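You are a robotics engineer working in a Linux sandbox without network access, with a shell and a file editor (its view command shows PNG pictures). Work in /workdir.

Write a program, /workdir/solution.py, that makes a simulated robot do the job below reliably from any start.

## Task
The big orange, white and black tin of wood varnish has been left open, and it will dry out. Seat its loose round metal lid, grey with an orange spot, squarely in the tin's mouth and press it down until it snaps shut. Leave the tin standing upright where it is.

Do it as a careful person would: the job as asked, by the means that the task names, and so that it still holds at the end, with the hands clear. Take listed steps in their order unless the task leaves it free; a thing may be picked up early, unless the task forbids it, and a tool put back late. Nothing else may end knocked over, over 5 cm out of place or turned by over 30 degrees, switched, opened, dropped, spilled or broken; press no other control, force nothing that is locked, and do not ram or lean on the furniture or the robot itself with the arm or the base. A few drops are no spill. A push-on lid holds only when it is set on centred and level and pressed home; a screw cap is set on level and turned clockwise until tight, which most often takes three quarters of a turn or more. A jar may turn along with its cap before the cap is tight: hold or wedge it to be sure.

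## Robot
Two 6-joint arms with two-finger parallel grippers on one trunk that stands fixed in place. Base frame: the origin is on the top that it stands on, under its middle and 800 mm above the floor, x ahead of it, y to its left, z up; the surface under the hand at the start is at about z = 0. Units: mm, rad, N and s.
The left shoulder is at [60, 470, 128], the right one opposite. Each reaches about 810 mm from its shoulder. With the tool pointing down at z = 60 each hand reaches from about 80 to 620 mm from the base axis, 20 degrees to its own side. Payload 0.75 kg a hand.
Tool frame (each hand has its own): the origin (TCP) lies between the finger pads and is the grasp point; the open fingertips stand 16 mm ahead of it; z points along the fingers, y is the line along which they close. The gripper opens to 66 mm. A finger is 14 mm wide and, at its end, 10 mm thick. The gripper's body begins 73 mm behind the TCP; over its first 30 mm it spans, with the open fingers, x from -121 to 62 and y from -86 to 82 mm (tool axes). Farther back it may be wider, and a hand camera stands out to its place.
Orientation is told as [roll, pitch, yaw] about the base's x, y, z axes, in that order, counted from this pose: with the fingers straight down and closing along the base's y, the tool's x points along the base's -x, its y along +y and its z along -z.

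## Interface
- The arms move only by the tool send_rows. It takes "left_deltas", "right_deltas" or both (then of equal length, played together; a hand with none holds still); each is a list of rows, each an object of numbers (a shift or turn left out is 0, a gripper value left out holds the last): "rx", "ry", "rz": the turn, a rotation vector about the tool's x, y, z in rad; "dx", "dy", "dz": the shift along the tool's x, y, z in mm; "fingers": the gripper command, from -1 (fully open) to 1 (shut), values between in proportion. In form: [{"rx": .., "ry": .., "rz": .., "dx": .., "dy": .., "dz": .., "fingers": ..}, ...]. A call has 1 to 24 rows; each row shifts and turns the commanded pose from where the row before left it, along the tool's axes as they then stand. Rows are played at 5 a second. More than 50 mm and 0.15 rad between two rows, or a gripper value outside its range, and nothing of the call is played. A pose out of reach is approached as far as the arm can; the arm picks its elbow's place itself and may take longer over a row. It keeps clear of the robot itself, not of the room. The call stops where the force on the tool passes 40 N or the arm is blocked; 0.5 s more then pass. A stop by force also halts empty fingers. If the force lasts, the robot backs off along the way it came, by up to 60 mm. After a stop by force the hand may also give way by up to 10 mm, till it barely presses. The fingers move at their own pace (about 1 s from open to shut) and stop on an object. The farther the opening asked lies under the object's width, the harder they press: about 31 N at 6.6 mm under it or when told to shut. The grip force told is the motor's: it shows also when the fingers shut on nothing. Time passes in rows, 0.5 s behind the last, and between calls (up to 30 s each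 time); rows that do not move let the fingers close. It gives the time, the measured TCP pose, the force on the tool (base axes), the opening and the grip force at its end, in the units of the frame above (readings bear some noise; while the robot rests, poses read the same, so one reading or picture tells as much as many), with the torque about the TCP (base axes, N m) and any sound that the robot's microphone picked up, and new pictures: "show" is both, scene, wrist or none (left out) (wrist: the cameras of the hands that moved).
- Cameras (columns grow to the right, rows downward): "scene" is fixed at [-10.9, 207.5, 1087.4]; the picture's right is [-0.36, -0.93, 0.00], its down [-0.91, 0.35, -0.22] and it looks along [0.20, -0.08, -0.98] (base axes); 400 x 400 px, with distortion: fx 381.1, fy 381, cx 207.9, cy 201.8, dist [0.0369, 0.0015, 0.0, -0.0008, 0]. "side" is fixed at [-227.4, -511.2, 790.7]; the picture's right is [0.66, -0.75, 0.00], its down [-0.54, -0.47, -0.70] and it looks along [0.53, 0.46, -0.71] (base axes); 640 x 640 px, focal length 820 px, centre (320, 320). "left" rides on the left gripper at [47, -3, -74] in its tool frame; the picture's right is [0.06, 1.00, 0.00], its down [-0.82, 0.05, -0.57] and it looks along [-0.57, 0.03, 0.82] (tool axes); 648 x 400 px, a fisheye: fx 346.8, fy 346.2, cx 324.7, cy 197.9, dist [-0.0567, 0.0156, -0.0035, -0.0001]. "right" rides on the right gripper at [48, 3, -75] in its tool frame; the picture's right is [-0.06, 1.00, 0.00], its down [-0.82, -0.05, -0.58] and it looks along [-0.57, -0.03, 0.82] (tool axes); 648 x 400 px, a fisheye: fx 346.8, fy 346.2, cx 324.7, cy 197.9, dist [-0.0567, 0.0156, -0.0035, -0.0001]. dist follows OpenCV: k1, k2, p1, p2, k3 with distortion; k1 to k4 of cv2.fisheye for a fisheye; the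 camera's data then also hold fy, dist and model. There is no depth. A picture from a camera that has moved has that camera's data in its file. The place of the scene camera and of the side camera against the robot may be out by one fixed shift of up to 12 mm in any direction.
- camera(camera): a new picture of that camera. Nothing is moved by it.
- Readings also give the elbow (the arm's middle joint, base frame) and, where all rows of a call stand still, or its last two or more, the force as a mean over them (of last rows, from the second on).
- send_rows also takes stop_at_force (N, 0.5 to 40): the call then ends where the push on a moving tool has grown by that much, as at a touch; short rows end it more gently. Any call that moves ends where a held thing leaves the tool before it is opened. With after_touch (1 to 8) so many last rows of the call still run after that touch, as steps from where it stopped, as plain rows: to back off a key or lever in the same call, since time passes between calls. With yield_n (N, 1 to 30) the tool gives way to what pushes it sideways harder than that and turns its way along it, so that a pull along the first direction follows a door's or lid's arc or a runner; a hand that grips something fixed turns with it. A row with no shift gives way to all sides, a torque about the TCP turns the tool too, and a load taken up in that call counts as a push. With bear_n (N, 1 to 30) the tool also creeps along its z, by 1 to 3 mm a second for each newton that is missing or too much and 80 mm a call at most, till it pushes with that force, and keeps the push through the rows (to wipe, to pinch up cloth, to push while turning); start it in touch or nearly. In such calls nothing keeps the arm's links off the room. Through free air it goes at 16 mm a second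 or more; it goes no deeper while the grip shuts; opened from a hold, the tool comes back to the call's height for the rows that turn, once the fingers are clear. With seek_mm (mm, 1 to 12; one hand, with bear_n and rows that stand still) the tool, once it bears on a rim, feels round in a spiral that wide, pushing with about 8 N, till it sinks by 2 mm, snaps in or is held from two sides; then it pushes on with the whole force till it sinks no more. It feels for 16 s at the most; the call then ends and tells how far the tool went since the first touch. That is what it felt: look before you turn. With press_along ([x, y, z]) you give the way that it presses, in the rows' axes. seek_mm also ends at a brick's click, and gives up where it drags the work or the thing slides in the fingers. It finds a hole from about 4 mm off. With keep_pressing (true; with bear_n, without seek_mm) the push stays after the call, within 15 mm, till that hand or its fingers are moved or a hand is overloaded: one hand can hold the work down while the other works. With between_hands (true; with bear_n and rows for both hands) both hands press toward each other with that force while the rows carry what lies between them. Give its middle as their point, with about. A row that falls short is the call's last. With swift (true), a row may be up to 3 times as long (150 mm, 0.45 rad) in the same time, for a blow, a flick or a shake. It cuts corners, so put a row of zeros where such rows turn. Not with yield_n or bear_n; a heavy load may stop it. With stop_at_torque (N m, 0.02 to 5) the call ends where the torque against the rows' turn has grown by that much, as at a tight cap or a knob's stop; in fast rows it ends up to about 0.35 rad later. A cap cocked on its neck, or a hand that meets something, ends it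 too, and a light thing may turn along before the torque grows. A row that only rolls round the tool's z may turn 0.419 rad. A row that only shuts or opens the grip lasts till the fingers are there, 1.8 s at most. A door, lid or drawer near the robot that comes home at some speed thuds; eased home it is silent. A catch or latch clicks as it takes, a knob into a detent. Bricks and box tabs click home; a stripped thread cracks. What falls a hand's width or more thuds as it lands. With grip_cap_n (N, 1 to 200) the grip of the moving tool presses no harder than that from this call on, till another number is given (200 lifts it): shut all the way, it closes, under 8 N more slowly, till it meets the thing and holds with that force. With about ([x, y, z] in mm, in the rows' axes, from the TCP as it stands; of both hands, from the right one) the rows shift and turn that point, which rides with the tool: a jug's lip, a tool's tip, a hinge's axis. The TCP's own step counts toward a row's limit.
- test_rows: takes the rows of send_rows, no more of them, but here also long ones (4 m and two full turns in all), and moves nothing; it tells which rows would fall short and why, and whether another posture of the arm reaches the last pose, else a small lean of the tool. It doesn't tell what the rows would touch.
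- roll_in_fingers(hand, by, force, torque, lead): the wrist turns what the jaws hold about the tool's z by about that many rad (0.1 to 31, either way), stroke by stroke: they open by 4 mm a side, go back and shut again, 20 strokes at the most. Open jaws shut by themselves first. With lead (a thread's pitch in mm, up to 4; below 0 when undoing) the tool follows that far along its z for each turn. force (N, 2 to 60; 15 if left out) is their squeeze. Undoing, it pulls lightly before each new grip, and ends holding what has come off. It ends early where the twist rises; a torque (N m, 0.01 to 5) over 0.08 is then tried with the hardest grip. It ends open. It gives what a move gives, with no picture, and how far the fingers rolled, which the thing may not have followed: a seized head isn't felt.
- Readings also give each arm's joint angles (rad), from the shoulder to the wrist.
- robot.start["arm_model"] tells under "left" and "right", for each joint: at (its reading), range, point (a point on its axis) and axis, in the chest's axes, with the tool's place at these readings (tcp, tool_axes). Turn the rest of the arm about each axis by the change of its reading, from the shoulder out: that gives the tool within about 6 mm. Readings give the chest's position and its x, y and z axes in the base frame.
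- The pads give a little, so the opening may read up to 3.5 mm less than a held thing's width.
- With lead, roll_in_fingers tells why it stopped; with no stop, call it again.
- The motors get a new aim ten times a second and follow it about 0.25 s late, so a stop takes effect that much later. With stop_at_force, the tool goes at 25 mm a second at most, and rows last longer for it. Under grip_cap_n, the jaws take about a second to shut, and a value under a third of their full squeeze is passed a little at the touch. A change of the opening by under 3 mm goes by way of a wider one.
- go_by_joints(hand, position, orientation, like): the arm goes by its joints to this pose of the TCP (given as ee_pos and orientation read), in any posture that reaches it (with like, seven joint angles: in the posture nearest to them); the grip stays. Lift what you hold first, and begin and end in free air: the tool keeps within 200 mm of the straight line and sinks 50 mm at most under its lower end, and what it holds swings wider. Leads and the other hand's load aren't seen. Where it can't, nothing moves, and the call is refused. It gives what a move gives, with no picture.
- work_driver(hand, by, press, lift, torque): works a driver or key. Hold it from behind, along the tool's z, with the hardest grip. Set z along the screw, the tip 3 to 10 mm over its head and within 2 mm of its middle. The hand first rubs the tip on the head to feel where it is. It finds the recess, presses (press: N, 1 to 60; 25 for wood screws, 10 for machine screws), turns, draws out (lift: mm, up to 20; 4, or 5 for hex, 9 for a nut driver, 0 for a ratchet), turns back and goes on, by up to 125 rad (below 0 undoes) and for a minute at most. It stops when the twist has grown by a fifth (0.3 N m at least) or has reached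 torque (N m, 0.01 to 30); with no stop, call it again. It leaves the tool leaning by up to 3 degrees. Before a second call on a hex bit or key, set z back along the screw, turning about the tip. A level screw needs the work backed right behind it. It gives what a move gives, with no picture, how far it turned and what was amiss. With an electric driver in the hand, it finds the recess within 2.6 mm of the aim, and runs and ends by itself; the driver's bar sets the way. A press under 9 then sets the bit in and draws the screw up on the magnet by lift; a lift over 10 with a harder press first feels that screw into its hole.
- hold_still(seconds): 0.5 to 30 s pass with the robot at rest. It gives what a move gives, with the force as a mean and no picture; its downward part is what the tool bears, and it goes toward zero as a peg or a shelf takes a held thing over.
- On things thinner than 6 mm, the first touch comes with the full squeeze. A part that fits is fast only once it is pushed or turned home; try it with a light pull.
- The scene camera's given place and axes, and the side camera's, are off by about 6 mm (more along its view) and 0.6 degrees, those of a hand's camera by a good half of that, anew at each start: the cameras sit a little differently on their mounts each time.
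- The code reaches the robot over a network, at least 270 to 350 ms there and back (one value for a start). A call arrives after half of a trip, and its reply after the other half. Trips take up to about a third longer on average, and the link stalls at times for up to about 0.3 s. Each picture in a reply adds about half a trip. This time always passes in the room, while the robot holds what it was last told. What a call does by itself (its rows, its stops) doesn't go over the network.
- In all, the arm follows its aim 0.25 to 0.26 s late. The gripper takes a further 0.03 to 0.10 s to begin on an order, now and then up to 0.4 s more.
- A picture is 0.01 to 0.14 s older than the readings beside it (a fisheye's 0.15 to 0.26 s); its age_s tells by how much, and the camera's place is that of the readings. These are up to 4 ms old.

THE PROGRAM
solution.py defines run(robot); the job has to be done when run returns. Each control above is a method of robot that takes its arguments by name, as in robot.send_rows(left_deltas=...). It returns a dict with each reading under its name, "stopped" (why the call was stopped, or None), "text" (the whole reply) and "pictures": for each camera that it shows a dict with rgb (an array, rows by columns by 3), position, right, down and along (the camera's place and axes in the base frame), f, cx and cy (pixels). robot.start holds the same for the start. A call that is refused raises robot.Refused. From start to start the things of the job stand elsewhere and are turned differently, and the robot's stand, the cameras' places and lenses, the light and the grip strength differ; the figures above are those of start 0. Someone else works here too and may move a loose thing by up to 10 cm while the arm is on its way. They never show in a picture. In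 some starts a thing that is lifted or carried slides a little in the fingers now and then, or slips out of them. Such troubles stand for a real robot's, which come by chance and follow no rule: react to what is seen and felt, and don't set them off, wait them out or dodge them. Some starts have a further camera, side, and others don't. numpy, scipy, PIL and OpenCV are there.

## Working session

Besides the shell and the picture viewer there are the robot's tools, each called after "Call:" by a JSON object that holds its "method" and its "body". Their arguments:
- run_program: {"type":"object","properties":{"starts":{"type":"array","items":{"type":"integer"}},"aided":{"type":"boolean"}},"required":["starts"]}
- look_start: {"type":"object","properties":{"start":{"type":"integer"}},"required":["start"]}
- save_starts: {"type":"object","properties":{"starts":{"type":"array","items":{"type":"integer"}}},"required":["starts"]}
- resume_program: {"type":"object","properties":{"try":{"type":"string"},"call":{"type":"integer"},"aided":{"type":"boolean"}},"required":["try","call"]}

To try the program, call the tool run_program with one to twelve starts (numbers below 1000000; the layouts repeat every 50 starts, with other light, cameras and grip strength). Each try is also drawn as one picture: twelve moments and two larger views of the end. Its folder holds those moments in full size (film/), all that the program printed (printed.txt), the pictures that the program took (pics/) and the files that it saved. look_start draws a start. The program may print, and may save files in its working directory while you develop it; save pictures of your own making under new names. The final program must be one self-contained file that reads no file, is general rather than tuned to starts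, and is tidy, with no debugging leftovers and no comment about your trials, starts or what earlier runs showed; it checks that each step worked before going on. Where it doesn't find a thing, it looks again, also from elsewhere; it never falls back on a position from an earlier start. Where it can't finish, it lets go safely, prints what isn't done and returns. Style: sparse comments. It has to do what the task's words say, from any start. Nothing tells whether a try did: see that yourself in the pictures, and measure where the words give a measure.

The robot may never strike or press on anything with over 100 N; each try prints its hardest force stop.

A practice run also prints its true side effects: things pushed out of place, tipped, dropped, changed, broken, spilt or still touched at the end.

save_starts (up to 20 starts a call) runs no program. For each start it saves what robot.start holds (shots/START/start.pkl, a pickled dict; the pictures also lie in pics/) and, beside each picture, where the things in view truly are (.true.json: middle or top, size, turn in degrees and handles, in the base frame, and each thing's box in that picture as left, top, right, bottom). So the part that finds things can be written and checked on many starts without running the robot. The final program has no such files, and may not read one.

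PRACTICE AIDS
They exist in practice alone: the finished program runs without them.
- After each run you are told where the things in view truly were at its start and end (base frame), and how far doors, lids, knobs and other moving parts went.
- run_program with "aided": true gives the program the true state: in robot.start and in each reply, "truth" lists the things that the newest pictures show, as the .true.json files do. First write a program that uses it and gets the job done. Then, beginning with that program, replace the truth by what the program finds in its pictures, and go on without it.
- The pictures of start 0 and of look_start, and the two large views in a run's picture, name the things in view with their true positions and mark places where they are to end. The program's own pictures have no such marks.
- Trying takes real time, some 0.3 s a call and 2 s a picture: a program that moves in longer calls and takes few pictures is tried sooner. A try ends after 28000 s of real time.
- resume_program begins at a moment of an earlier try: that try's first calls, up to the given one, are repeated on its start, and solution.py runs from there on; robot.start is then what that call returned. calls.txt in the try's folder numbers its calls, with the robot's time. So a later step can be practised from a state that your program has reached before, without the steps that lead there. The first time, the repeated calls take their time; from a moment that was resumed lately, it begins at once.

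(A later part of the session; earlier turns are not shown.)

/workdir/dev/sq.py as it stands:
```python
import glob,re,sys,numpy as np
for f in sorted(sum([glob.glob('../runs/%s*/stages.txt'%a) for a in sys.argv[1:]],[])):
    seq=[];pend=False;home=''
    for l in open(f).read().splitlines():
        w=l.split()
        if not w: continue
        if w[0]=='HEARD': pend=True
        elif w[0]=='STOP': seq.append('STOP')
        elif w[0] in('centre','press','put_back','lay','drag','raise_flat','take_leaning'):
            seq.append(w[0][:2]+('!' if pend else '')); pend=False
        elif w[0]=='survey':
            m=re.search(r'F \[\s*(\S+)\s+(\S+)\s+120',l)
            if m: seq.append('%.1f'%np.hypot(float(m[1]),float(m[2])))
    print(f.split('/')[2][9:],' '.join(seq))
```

```bash
cd /workdir; wc -l src/*; cd dev; python3 sq.py 042
```

```text
   84 src/a_geo.py
  188 src/b_arm.py
  155 src/c_see.py
  152 src/d_find.py
  118 src/e_hand.py
  550 src/f_job.py
 1247 total
25233 dr ra la 30.5 ce 7.5 ce 5.7 ce 0.3 0.5 pr! 0.4 pu 0.6
25332 dr ra la 33.2 ce 8.8 ce 0.6 0.2 pr! 0.2 pu 0.6
25410 dr ra la 33.2 ce 7.6 ce 5.2 ce 1.4 pr! 0.6 pu 0.5
25530 dr ra la 35.5 ce 7.3 ce 1.6 0.4 pr! 0.4 pu 0.5
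25635 dr ra la 29.3 ce 1.2 1.3 pr! 0.6 pu 0.8
25736 dr ra la 32.7 ce 7.1 1.1 pr! 0.2 pu 0.4
25805 ta la ta la 49.0 ce 1.3 0.8 pr! 0.6
25929 ta la 27.4 ce 0.6 pr! 0.5
26043 ta la 32.9 ce 0.5 pr! 0.4
26112 dr ra la 33.4 ce 7.4 ce 8.5 ce 6.7 ce 0.5 pr! 0.3 pu 0.1 pu 0.1 pu 0.1 pu 0.4 pu 0.3
26221 dr ra STOP la 21.7 ce 0.2 pr! 0.2 pu 0.2
26306 49.4 ce 7.8 ce 1.3 pr! 0.5 pu 0.6
```

```bash
cd /workdir; cat src/f_job.py
```

```text
def tin_room(points, top):
    """How far the nearest of some points is from the tin."""
    points = points.reshape(-1, 3) - top
    return np.maximum(np.hypot(points[:, 0], points[:, 1]) - TIN_R, points[:, 2]).min()


def held_at(point, place, R):
    """The pose that has a point of the tool at a place."""
    return place - R @ point, R


class Lever:
    """Poses for raising a flat lid about its foot, the edge that rests against the tin."""

    WIDTH = 48.0
    OUTER, BETWEEN, INNER = WIDTH / 2 + TIP_T, 0.0, -WIDTH / 2
    SPAN = 2 * LID_R

    def __init__(self, tin, toward, side):
        self.toward, self.side = toward, side
        self.foot = flat(tin) - toward * (TIN_R + 0.5)

    def pose(self, rise, lean, reach=SPAN, part=OUTER, push=0.0):
        R = frame(tipped(self.toward, lean), self.side * np.cross(UP, self.toward))
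        place = self.foot + self.toward * push + reach * tipped(-self.toward, 90 + rise)
        return held_at(TIP + [0, self.side * part, 0], place, R)

    def arc(self, rises):
        """The outer corner of one finger pushes all the way, so that the lid stays clamped."""
        knots = [0, 2, 15, 30, 45, 60]
        columns = [-4, -4, -4, -4, 5, 25], [104, 104, 104, 104, 103, 102], [7, 9, 14, 18, 19, 19]
        poses = []
        for rise in rises:
            lean, reach, push = (np.interp(rise, knots, column) for column in columns)
            poses.append(self.pose(rise, lean, reach, push=push))
        return poses

    def outline(self):
        return [self.pose(0, -4, self.SPAN + 15), self.pose(45, 5, push=19), self.pose(82, 48, push=15),
                self.pose(48, 44, self.SPAN - 22, self.INNER, 15)]

    def corner(self, pose, part=OUTER):
        return pose[0] + pose[1] @ (TIP + [0, self.side * part, 0]) - self.foot


class Job:
    BITE = 22.0  # how far the fingers reach in over the lid's edge
    PINCH = 24.0
    IN_PLACE = 8.0

    def __init__(self, robot):
        self.robot = robot
        self.arm, self.idle = Hand(robot, "right"), Hand(robot, "left")
        self.dice = np.random.default_rng(0)
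        self.setbacks = self.drags = self.strokes = self.presses = self.returns = 0
        self.tin = self.home = self.hint = self.doubted = self.taken_at = None
        self.tables, self.tried = [], []
        self.scene_shift, self.astray = np.zeros(3), np.zeros(3)
        self.pressed = self.shut = False
        self.nudged = 0  # how far the hand may have moved the tin since the last look
        self.spot_side = 1

    def room(self, points):
        return min((table.room(points) for table in self.tables), default=np.inf)

    def cost(self, poses, width):
        cost = self.arm.strain(poses, width)
        if np.isfinite(cost):
            points = self.arm.points(poses, width).reshape(-1, 3)
            cost += max(0, 20 - self.room(points[points[:, 2] < 20])) / 4
            cost += max(0, 10 - self.room(points[points[:, 2] < 60])) / 8
        return cost + 0.1 * np.linalg.norm(self.arm.ik(*poses[0]) - self.arm.aim)

    def best(self, plans, purpose):
        """The cheapest of some (cost, plan) pairs; after setbacks the choice varies."""
        plans = [(cost + 0.15 * self.setbacks * self.dice.random(), plan) for cost, plan in plans if np.isfinite(cost)]
        if not plans:
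            raise Setback(f"no way to {purpose}")
        return min(plans, key=lambda pair: pair[0])[1]

    def scene(self):
        return View(self.robot.camera(camera="scene")["pictures"]["scene"], self.scene_shift)

    def look(self, target, sights, across=None):
        """Looks at a place along one of some (direction, distance) lines, the first being the best."""
        plans = []
        for rank, (direction, distance) in enumerate(sights):
            for roll in np.radians(np.arange(0, 360, 20)):
                pose = self.arm.aimed(target, direction, distance, roll)
                askew = 0 if across is None else abs(heading(roll) @ across) / 50
                plans.append((self.cost([pose], MAX_OPEN) + askew + 0.7 * rank, pose))
        if not any(np.isfinite(cost) for cost, _ in plans):
            return None
        self.arm.travel(*self.best(plans, "look"), width=MAX_OPEN, wait=2, show="wrist")
        return self.arm.view()

    def look_down(self, place, other=None):
        """Looks from above at a place, or at two."""
        other = place if other is None else other
        sights = [(-UP, 300), (-UP, 250), (tipped(unit(flat(place - self.arm.shoulder)), 20), 280)]
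        view = self.look(flat(place + other) / 2 + UP * 60, sights, flat(other - place))
        if not view:
            raise Setback("no way to look from above")
        return view

    def look_from(self, azimuth, aside=0, slants=(35, 25)):
        sights = [(tipped(-heading(azimuth), slant), distance) for slant in slants for distance in (280, 230)]
        return self.look(flat(self.tin) + heading(azimuth) * aside + UP * 70, sights)

    def note_tin(self, centre):
        """A move that the robot can't have caused gives the tin a new home."""
        centre = flat(centre) + UP * TIN_H
        if self.home is not None and apart(centre, self.tin) > 10 + self.nudged:
            self.home = self.home + centre - self.tin
        self.tin, self.nudged = centre, 0

    def scan(self):
        """With the hand out of the way, finds the tin, a hint of the lid and the bare table."""
        self.arm.travel(*self.arm.rest())
        view, middle = self.scene(), np.array([250, -100, TIN_H])
        tin = find_tin(view, middle, 400, 1, 0.01, False)[0] or find_tin(view, middle, 400, 1, 0.01)[0]
        places = [np.array([x, y, TIN_H]) for x in (170, 380) for y in (-250, -70, 110)]
        while not tin and places:
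            place = places.pop(0)
            tin = find_tin(self.look_down(place), place, 160, 36, 0.1)[0]
        if not tin:
            raise Setback("the tin is nowhere to be seen")
        self.note_tin(tin.centre)
        lid = find_lying(view, self.tin, 320, 1, 0.01)
        self.hint = lid.centre if lid else None
        self.tables[:1] = [Table(view, self.tin, lid)]

    def prepare(self):
        """Clears the other hand away, and calibrates the working arm on the tin."""
        arm = self.arm
        self.idle.travel(*self.idle.rest())
        self.scan()
        covered = bool(find_tin(self.look_down(self.tin), self.tin, 66, 36, 0.1)[1])
        replies = [arm.reply]
        for azimuth in np.radians([75, 15, -45, 135, 45, 105]) * np.sign(arm.shoulder[1]):
            if len(replies) < 4 and self.look_from(azimuth):
                replies.append(arm.reply)
        arm.find_mount(replies)
        tin = self.tin
        for lift, lean in ((36, 0.1), (12, 0.04), (12, 0.03)):
            tin, spread = arm.find_offsets(replies, tin, covered, lift, lean)
        if spread > 4 + self.setbacks:
            raise Setback("the looks at the tin don't agree")
        self.scene_shift = self.scene_shift + tin - self.tin
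        self.hint = None if self.hint is None else self.hint + tin - self.tin
        self.tables[0].view.eye = self.tables[0].view.eye + tin - self.tin
        self.tin, self.home = tin, tin - self.astray

    def change_hands(self, reach):
        """Hands the work over if the tin is beyond a reach, and nearer to the other arm."""
        if apart(self.tin, self.arm.shoulder) < max(reach, apart(self.tin, self.idle.shoulder) + 10):
            return False
        self.arm, self.idle = self.idle, self.arm
        self.astray, self.home = self.tin - self.home, None
        return True

    def survey(self):
        """A fresh look at the tin and the lid. Returns the lid."""
        lid = self.find_from_above()
        if not lid:
            self.scan()
            lid = self.find_from_above() or self.look_around()
        if not lid:
            raise Setback("the lid is nowhere to be seen")
        self.hint = lid.centre
        return lid

    def find_from_above(self):
        view = self.look_down(self.tin, self.hint)
        tin, lid = find_tin(view, self.tin, 110, 12, 0.04)
        if not tin:
            return None
        self.note_tin(tin.centre)
        if not lid:
            lid = find_lying(view, tin.centre, 300, 12, 0.02)
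            if lid:
                self.tables.append(Table(view, tin.centre, lid, 15))
        return lid and lid._replace(centre=flat(lid.centre) + UP * (FACE_Z + TIN_H * is_on_tin(lid)))

    def find_from_side(self, azimuth):
        view = self.look_from(azimuth, 45, (35, 25, 15, 5))
        if not view:
            return None
        tin = find_tin(view, self.tin, 25, 12, 0.04, False)[0]
        top = tin.centre if tin and abs(tin.centre[2] - TIN_H) < 8 else self.tin
        lid = find_leaning(view, top, LID_FACE) or find_lying(view, top, 300, 12, 0.02)
        lid = lid or find_leaning(view, top, LEANING_BACK)
        return lid and lid._replace(centre=lid.centre + self.tin - top)

    def look_around(self):
        for azimuth in np.radians([-20, 50, -85, 115, -150]):
            lid = self.find_from_side(azimuth)
            if lid and is_leaning(lid):
                return self.find_from_side(bearing(lid.normal)) or lid
            if lid:
                self.hint = lid.centre
                return self.find_from_above()
        return None

    def tin_moved(self):
        tin = find_tin(self.scene(), self.tin, 110, 1, 0.01, False)[0]
        return bool(tin) and apart(tin.centre, self.tin) > 15

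    def look_close(self, lid, pose, width):
        """Finds the lid from the posture that will touch it. A doubt calls for a fresh look, once for each place."""
        self.arm.travel(*self.arm.near(*pose), width=width, wait=2, show="wrist")
        found = find_again(self.arm.view(), lid)
        doubt = not found or apart(found.centre, lid.centre) > 12 or (lid.centre[2] < 20 and self.tin_moved())
        if doubt and (self.doubted is None or apart(self.doubted, lid.centre) > 4):
            self.doubted = lid.centre
            raise Setback("the close look doesn't show things where they were")
        self.doubted = None
        return found or lid

    def levers(self, azimuth):
        for side in (1, -1):
            lever = Lever(self.tin, -heading(azimuth), side)
            yield self.cost(lever.outline(), Lever.WIDTH), lever

    def round_tin(self, lid, azimuth):
        """The way for a flat lid's middle to a place next to the tin."""
        start, away = bearing(lid.centre - self.tin), apart(lid.centre, self.tin)
        swing = wrapped(azimuth - start)
        steps = np.linspace(0, 1, int((abs(swing) * 130 + abs(away - 110)) / 8) + 2)
        bulge = min(1, abs(swing)) * max(0, 130 - away)
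        return [flat(self.tin) + heading(start + swing * s) * (away + (110 - away) * s + bulge * np.sin(np.pi * s))
                for s in steps], swing

    def take_flat(self, lid):
        """Raises the lid where it lies if that is a good place for it, or else draws it to one."""
        start, away = bearing(lid.centre - self.tin), apart(lid.centre, self.tin)
        plans = []
        for azimuth in start + np.radians(np.arange(-170, 180, 10)):
            way, swing = self.round_tin(lid, azimuth)
            cost, lever = min(self.levers(azimuth), key=lambda pair: pair[0])
            cost += sum(np.clip(2.5 - 6 * apart(lever.toward, other), 0, 2) for other in self.tried)
            ready = abs(swing) < 0.01 and away < 122
            if not ready:
                room = self.room(np.array(way[1:])) - LID_R
                cost += 1 + abs(swing) + np.clip(8 - room, 0, 30) / 6
            plans.append((cost, (ready, lever, way)))
        ready, lever, way = self.best(plans, "raise the lid")
        if ready:
            self.raise_flat(lid, lever)
        else:
            self.drag(lid, [place + UP * LID_T for place in way])

    def drag(self, lid, way):
        """Presses the shut fingers on the lid and draws it along a way."""
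        arm, plans = self.arm, []
        outs = [unit(flat(place - self.tin)) for place in way]
        for lean in (0, 12, 24):
            for roll in np.radians(np.arange(0, 360, 30)):
                turns = [frame(tipped(-out, lean), turn(UP * roll) @ out) for out in outs]
                poses = [held_at(TIP, place, R) for place, R in zip(way, turns)]
                poses = [(p + UP * (LID_T - low), R) for (p, R), low in zip(poses, arm.points(poses, 0)[..., 2].min(1))]
                if tin_room(arm.points(poses, 0), self.tin) > 12:
                    plans.append((self.cost(poses[::4] + poses[-1:], 0) + lean / 40, poses))
        poses = self.best(plans, "draw the lid along")
        fix = self.land(lid, *poses[0], 3)
        self.drags += 1
        fix = fix - UP * arm.stride() * min(1 + 0.6 * self.drags, 2.5)
        arm.follow([(p + fix, R) for p, R in poses], touching=True)
        arm.shift(UP * 30, step=10)
        self.hint = way[-1]

    def land(self, lid, p, R, force):
        """Presses the shut fingers on the lid with some force. Returns how far that is from the planned place."""
        fix = self.look_close(lid, (p - R[:, 2] * 120, R), 0).centre - lid.centre
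        self.arm.move(p + fix + UP * 9, step=7)
        self.nudged = 35
        self.arm.bear_down(self.arm.touch_down(25) + force)
        return self.arm.goal()[0] - p

    def raise_flat(self, lid, lever):
        """Swings the lid up against the tin, lets it sink back onto the other finger and grips it."""
        arm = self.arm
        landing = apart(lid.centre, self.tin) - TIN_R + LID_R + 8
        p, R = lever.pose(0, -4, landing)
        fix = self.look_close(lid, (p + UP * 85 + lever.toward * 30, R), Lever.WIDTH).centre - lid.centre
        lever.foot = lever.foot + fix
        arm.move(p + fix + UP * 40, R, step=10)
        arm.move(p + fix + UP * 9, R, step=7)
        arm.touch_down(20)
        arm.relax()
        lever.foot[2] += lever.corner(arm.pose())[2]
        self.tried.append(lever.toward)
        self.nudged = 35
        arm.move(*lever.arc([0])[0], step=4, touching=True)
        arm.follow(lever.arc(np.interp(np.arange(1, 13), [0, 4, 8, 12], [0, 2, 15, 30])), touching=True)
        corner = lever.corner(arm.pose())
        slid = corner @ lever.toward + np.sqrt(Lever.SPAN ** 2 - corner[2] ** 2) + 1.5
        arm.follow(lever.arc(np.linspace(32.5, 60, 12)), touching=True)
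        lever.foot = lever.foot + lever.toward * slid
        reach = min(np.linalg.norm(lever.corner(arm.pose())), Lever.SPAN) - 2.5
        arm.follow([lever.pose(60 + 22 * s, 25 + 21 * s, reach) for s in np.arange(1, 9) / 8])
        for _ in range(2):
            arm.move(*lever.pose(65, 48, Lever.SPAN + 1, Lever.BETWEEN), step=4, wait=1)
        arm.move(*lever.pose(48, 44, Lever.SPAN - self.BITE, Lever.INNER), step=5)
        arm.move(*lever.pose(48, 42, Lever.SPAN - self.BITE, Lever.BETWEEN), step=5, width=0, wait=4, touching=True)
        self.lift(UP * 40 - lever.toward * 30, lever.side if lid.edges is LID_FACE else -lever.side,
                  TIP + [0, 0, LID_R - self.BITE])

    def pinch(self, lid, top, side, flip, entry, pitch, splay):
        """Poses to look at a leaning lid, to start, to meet its edge and to grip it; and its middle in the hand."""
        level = unit(np.cross(UP, lid.normal))
        edge, back = (side * level * np.cos(a) + np.cross(lid.normal, level) * np.sin(a)
                      for a in np.radians([entry, pitch]))
        z = -back * np.cos(np.radians(splay)) - lid.normal * np.sin(np.radians(splay))
        R = frame(z, flip * np.cross(lid.normal, back))
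        p = lid.centre + edge * LID_R + lid.normal * 3 - R @ TIP
        grip = p + z * self.BITE
        ease = np.clip(3 - tin_room(grip + hand_points(self.PINCH) @ R.T, top), 0, 12) * 1.3
        reach = self.BITE * back - LID_R * edge
        poses = [(p - z * 30 + lid.normal * 75, R), (p - z * 20, R), (p, R), (grip + lid.normal * ease, R)]
        return poses, TIP + [reach @ R[:, 0], 0, -reach @ back], ease

    def take_leaning(self, lid):
        """Pinches a leaning lid by its side, where the tin curves away behind it."""
        arm, plans = self.arm, []
        for plan in itertools.product((1, -1), (1, -1), (20, 30, 40), (40, 50, 60, 70), (0, 10, 20)):
            poses, _, ease = self.pinch(lid, self.tin, *plan)
            entry, pitch, splay = plan[2:]
            room = tin_room(arm.points(poses[2:3], self.PINCH), self.tin)
            if room > 2 and pitch - entry <= 40 and arm.points(poses, self.PINCH)[..., 2].min() > 30:
                cost = max(0, 7 - room) / 3 + ease / 6 + splay / 20 + (pitch - entry) / 40
                plans.append((cost + self.cost(poses, self.PINCH), plan))
        plan = self.best(plans, "pinch the lid")
        found = self.look_close(lid, self.pinch(lid, self.tin, *plan)[0][0], self.PINCH)
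        (_, start, edge, grip), middle, _ = self.pinch(found, self.tin + found.centre - lid.centre, *plan)
        arm.move(start[0] - start[1][:, 2] * 10, start[1], step=15)
        arm.move(*start, step=5)
        self.nudged = 35
        arm.follow(arm.line(*edge, step=6) + arm.line(*grip, step=5, start=edge), touching=True)
        arm.grip(0)
        side = np.sign(grip[1][:, 1] @ lid.normal)
        self.lift(UP * 25 + flat(lid.normal) * 30, side if lid.edges is LID_FACE else -side, middle)

    def lift(self, by, spot_side, middle):
        self.taken_at = self.arm.goal()
        self.arm.shift(by, step=8, wait=1)
        if not self.arm.holds():
            raise Setback("the fingers didn't get the lid")
        self.spot_side = spot_side
        self.arm.load = middle + ring(LID_R, 0, ANY).at[:, [0, 2, 1]]

    def lay_pose(self, top, out, pitch):
        """Holds the lid just over the rim, as near the middle as the lower finger allows."""
        z = tipped(-out, 90 - pitch)
        R = frame(z, self.spot_side * np.cross(UP, z))
        middle = self.arm.load.mean(0)
        jut, edge = unit(flat(R @ (TIP - middle))), (self.arm.load - middle) @ R.T
        fingers = np.vstack([hand_points(width) for width in (4, 20, 36)]) @ R.T
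        for offset in range(10, 46):
            over_rim = np.linalg.norm(edge + jut * offset, axis=1) > MOUTH_R - 3
            p = top + jut * offset + UP * (LID_T / 2 + 2.5 - edge[over_rim, 2].min()) - R @ middle
            if tin_room(p + fingers, top) > 10:
                break
        return p, R

    def lay(self):
        """Lays the held lid on the tin, spot up and jutting out toward the hand."""
        arm, plans = self.arm, []
        for azimuth in np.radians(np.arange(0, 360, 15)):
            for pitch in (13, 17, 21):
                p, R = self.lay_pose(self.tin, heading(azimuth), pitch)
                hover = arm.near(p + heading(azimuth) * 60 + UP * 110 + R[:, 0] * 17, R)
                cost = self.cost([hover, (p, R)], 54) + pitch / 8
                if np.isfinite(cost):
                    cost += self.awkward(p + R @ arm.load.mean(0) - self.tin) / 2
                    plans.append((cost, (hover, heading(azimuth), pitch)))
        hover, out, pitch = self.best(plans, "lay the lid on")
        arm.travel(*hover, wait=2, show="wrist")
        p, R = arm.pose()
        tin = fit_open(arm.view().without(p + arm.load @ R.T, 6), self.tin, 120, 12, 0.04)
        if tin.score < 0.42:
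            self.scan()
            raise Setback("the tin isn't where it was")
        if not arm.holds():
            raise Setback("the lid has slipped out")
        self.note_tin(tin.centre)
        p, R = self.lay_pose(tin.centre, out, pitch)
        arm.move(p + UP * 30, R, step=15)
        self.nudged, self.hint = 35, None
        for _ in range(3):
            arm.move(p + UP * 12, step=6)
            arm.move(p, step=4, wait=1, touching=True)
            height = arm.pose()[0][2]
            arm.grip(20)
            if arm.pose()[0][2] < height + 2.5:
                return self.let_go(out)
            arm.grip(0)  # the lower finger met the rim
            arm.shift(UP * 12, step=6, touching=True)
            p = p + out * 7
        raise Setback("the rim is in the fingers' way")

    def let_go(self, out):
        self.arm.load = self.arm.load[:0]
        for width in (36, 52):
            self.arm.grip(width)
        self.arm.shift(out * 40, step=8)

    def stroke(self, penalty, start, end, width):
        return penalty + self.cost([(start[0] + UP * 45, start[1]), start, end], width), (start, end)

    def push(self, lid, start, end, width):
        """Pushes from one pose to another, just under the rim. Returns the direction."""
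        arm, (p, R), end = self.arm, start, end[0]
        fix = self.look_close(lid, held_at(TIP, lid.centre - R[:, 2] * 110, R), width).centre - lid.centre
        arm.move(p + fix + UP * 45, R, step=20)
        arm.move(p + fix, step=10)
        self.nudged, self.hint = apart(p, end), None
        ahead = unit(end - p)
        arm.move(end + fix, step=3, wait=1, touching=True)
        arm.shift(ahead * np.clip(arm.lag() @ ahead, 0, 8), step=3, wait=1, touching=True)
        return ahead

    def squarings(self, jut):
        """Strokes in which the open fingers push a jutting lid in, until both their tips meet the tin.

        The tips lead, so that the lid stays loose and a little short of the mouth while the tin is felt.
        """
        meet, clear = np.sqrt(TIN_R ** 2 - (MAX_OPEN / 2) ** 2), np.hypot(*jut[:2]) + 14
        for swerve, flip, lean in itertools.product((0, -0.3, 0.3, -0.6, 0.6), (1, -1), (18, 13)):
            out = heading(bearing(jut) + swerve)
            R = frame(tipped(-out, lean), flip * out)
            p, R = held_at([1 - 5 * flip, 0, TIP_Z], self.tin + out * meet - UP * 9, R)
            yield self.stroke(4 * abs(swerve) + (18 - lean) / 4, (p + out * clear, R), (p - out * 4, R), MAX_OPEN)

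    def awkward(self, jut):
        return min(6, *(cost for cost, _ in self.squarings(jut)))

    def centre(self, lid):
        """Squares the lid with the rim, or first draws it round to a side where that can be done."""
        jut = flat(lid.centre - self.tin)
        if self.awkward(jut) < 6:
            self.push(lid, *self.best(self.squarings(jut), "centre the lid"), MAX_OPEN)
            self.arm.shift(UP * 21, step=3, touching=True)  # the rising tips leave the lid flush with the wall
            self.strokes += 1
            return
        sides = [heading(bearing(jut) + swing) * 25 for swing in np.radians([45, -45, 70, -70, 95, -95])]
        way = min(sides, key=self.awkward) - jut
        self.land(lid, *self.upright(self.tin - way / 2 + UP * FACE_Z), 3)
        self.arm.shift(way - UP, step=5, touching=True)
        self.arm.shift(UP * 35, step=6)

    def upright(self, place):
        poses = [held_at(TIP, place, frame(-UP, heading(roll))) for roll in np.arange(12) * np.pi / 6]
        return self.best([(self.cost([pose], 0), pose) for pose in poses], "press on the lid")

    def press(self, lid):
        """Presses the lid home. With no snap heard, wipes over it: the next look shows if it is still loose."""
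        arm = self.arm
        self.land(lid, *self.upright(lid.centre), min(18 + 4 * self.presses, 28))
        arm.follow([], wait=3)
        self.presses += 1
        if "snap" not in arm.heard:
            start = arm.pose()[0]
            while apart(arm.pose()[0], start) < 10:
                if apart(arm.goal()[0], start) > 30:
                    raise Setback("the fingers are stuck on the lid")
                arm.shift(heading(0) * 6, step=2, touching=True)
        self.pressed = True
        arm.shift(UP * 35, step=6)

    def put_back(self, lid):
        """The shut fingers slide the tin back to where it stood."""
        way, plans = self.home - self.tin, []
        for swerve, roll, lean in itertools.product((0, -0.35, 0.35, -0.7, 0.7), np.arange(4) * np.pi / 2, (0, 12)):
            ahead = heading(bearing(way) + swerve)
            R = frame(tipped(-ahead, lean), turn(UP * roll) @ ahead)
            p, R = held_at(TIP, self.tin - ahead * (TIN_R + 6 + lean / 4) - UP * 14, R)
            start, end = p - ahead * 17, p + ahead * (way @ ahead)
            plans.append(self.stroke(5 * abs(swerve) + lean / 12, (start, R), (end, R), 0))
        self.returns += 1
        ahead = self.push(lid, *self.best(plans, "slide the tin back"), 0)
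        self.arm.shift(-ahead * 18, step=4)

    def step(self):
        """Does the next thing that the job needs. Returns True when nothing is left to do."""
        if self.home is None:
            self.prepare()
        if self.carries():
            self.lay()
            return False
        lid = self.survey()
        offset, on_tin = apart(lid.centre, self.tin), is_on_tin(lid)
        self.shut = self.pressed = self.pressed and on_tin and offset < 6
        juts = on_tin and not self.shut and offset > min(1.8 + 0.4 * self.strokes, 3.2)
        far_will_do = not on_tin or juts and self.awkward(lid.centre - self.tin) < 2
        if self.change_hands(600 if far_will_do else 480):
            return False
        if not on_tin:
            self.take_leaning(lid) if is_leaning(lid) else self.take_flat(lid)
        elif juts:
            self.centre(lid)
        elif not self.shut:
            self.press(lid)
        elif apart(self.tin, self.home) > self.IN_PLACE and self.returns < 5:
            self.put_back(lid)
        else:
            return True
        return False

    def carries(self):
        if not self.arm.holds():
            self.arm.load = self.arm.load[:0]
        return len(self.arm.load) > 0

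    def back_off(self):
        if self.arm.lacking(self.arm.goal()) > 5:
            self.arm.shift(-self.arm.goal()[1][:, 2] * 35 + UP * 8, step=8, touching=True)

    def withdraw(self):
        """Puts the lid back if it is still in the fingers, and takes the hand away."""
        if self.carries():
            p, R = self.taken_at
            self.arm.travel(p, R)
            self.arm.grip(20)
            self.let_go(-R[:, 2])
        self.arm.travel(*self.arm.rest())

    def attempt(self, action):
        try:
            return action()
        except Setback as setback:
            print(f"Setback: {setback}")
            self.setbacks += 1
            if action != self.back_off:
                self.attempt(self.back_off)
            return False

    def do(self):
        for _ in range(30):
            if self.attempt(self.step) or self.setbacks > 7:
                break
        self.attempt(self.withdraw)
        astray = np.linalg.norm(self.astray if self.home is None else self.tin - self.home)
        print("The lid is shut." if self.shut else "Not done: the lid is not shut on the tin.")
        if astray > self.IN_PLACE:
            print(f"Not done: the tin stands about {astray:.0f} mm from where it stood.")


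def run(robot):
    Job(robot).do()
```

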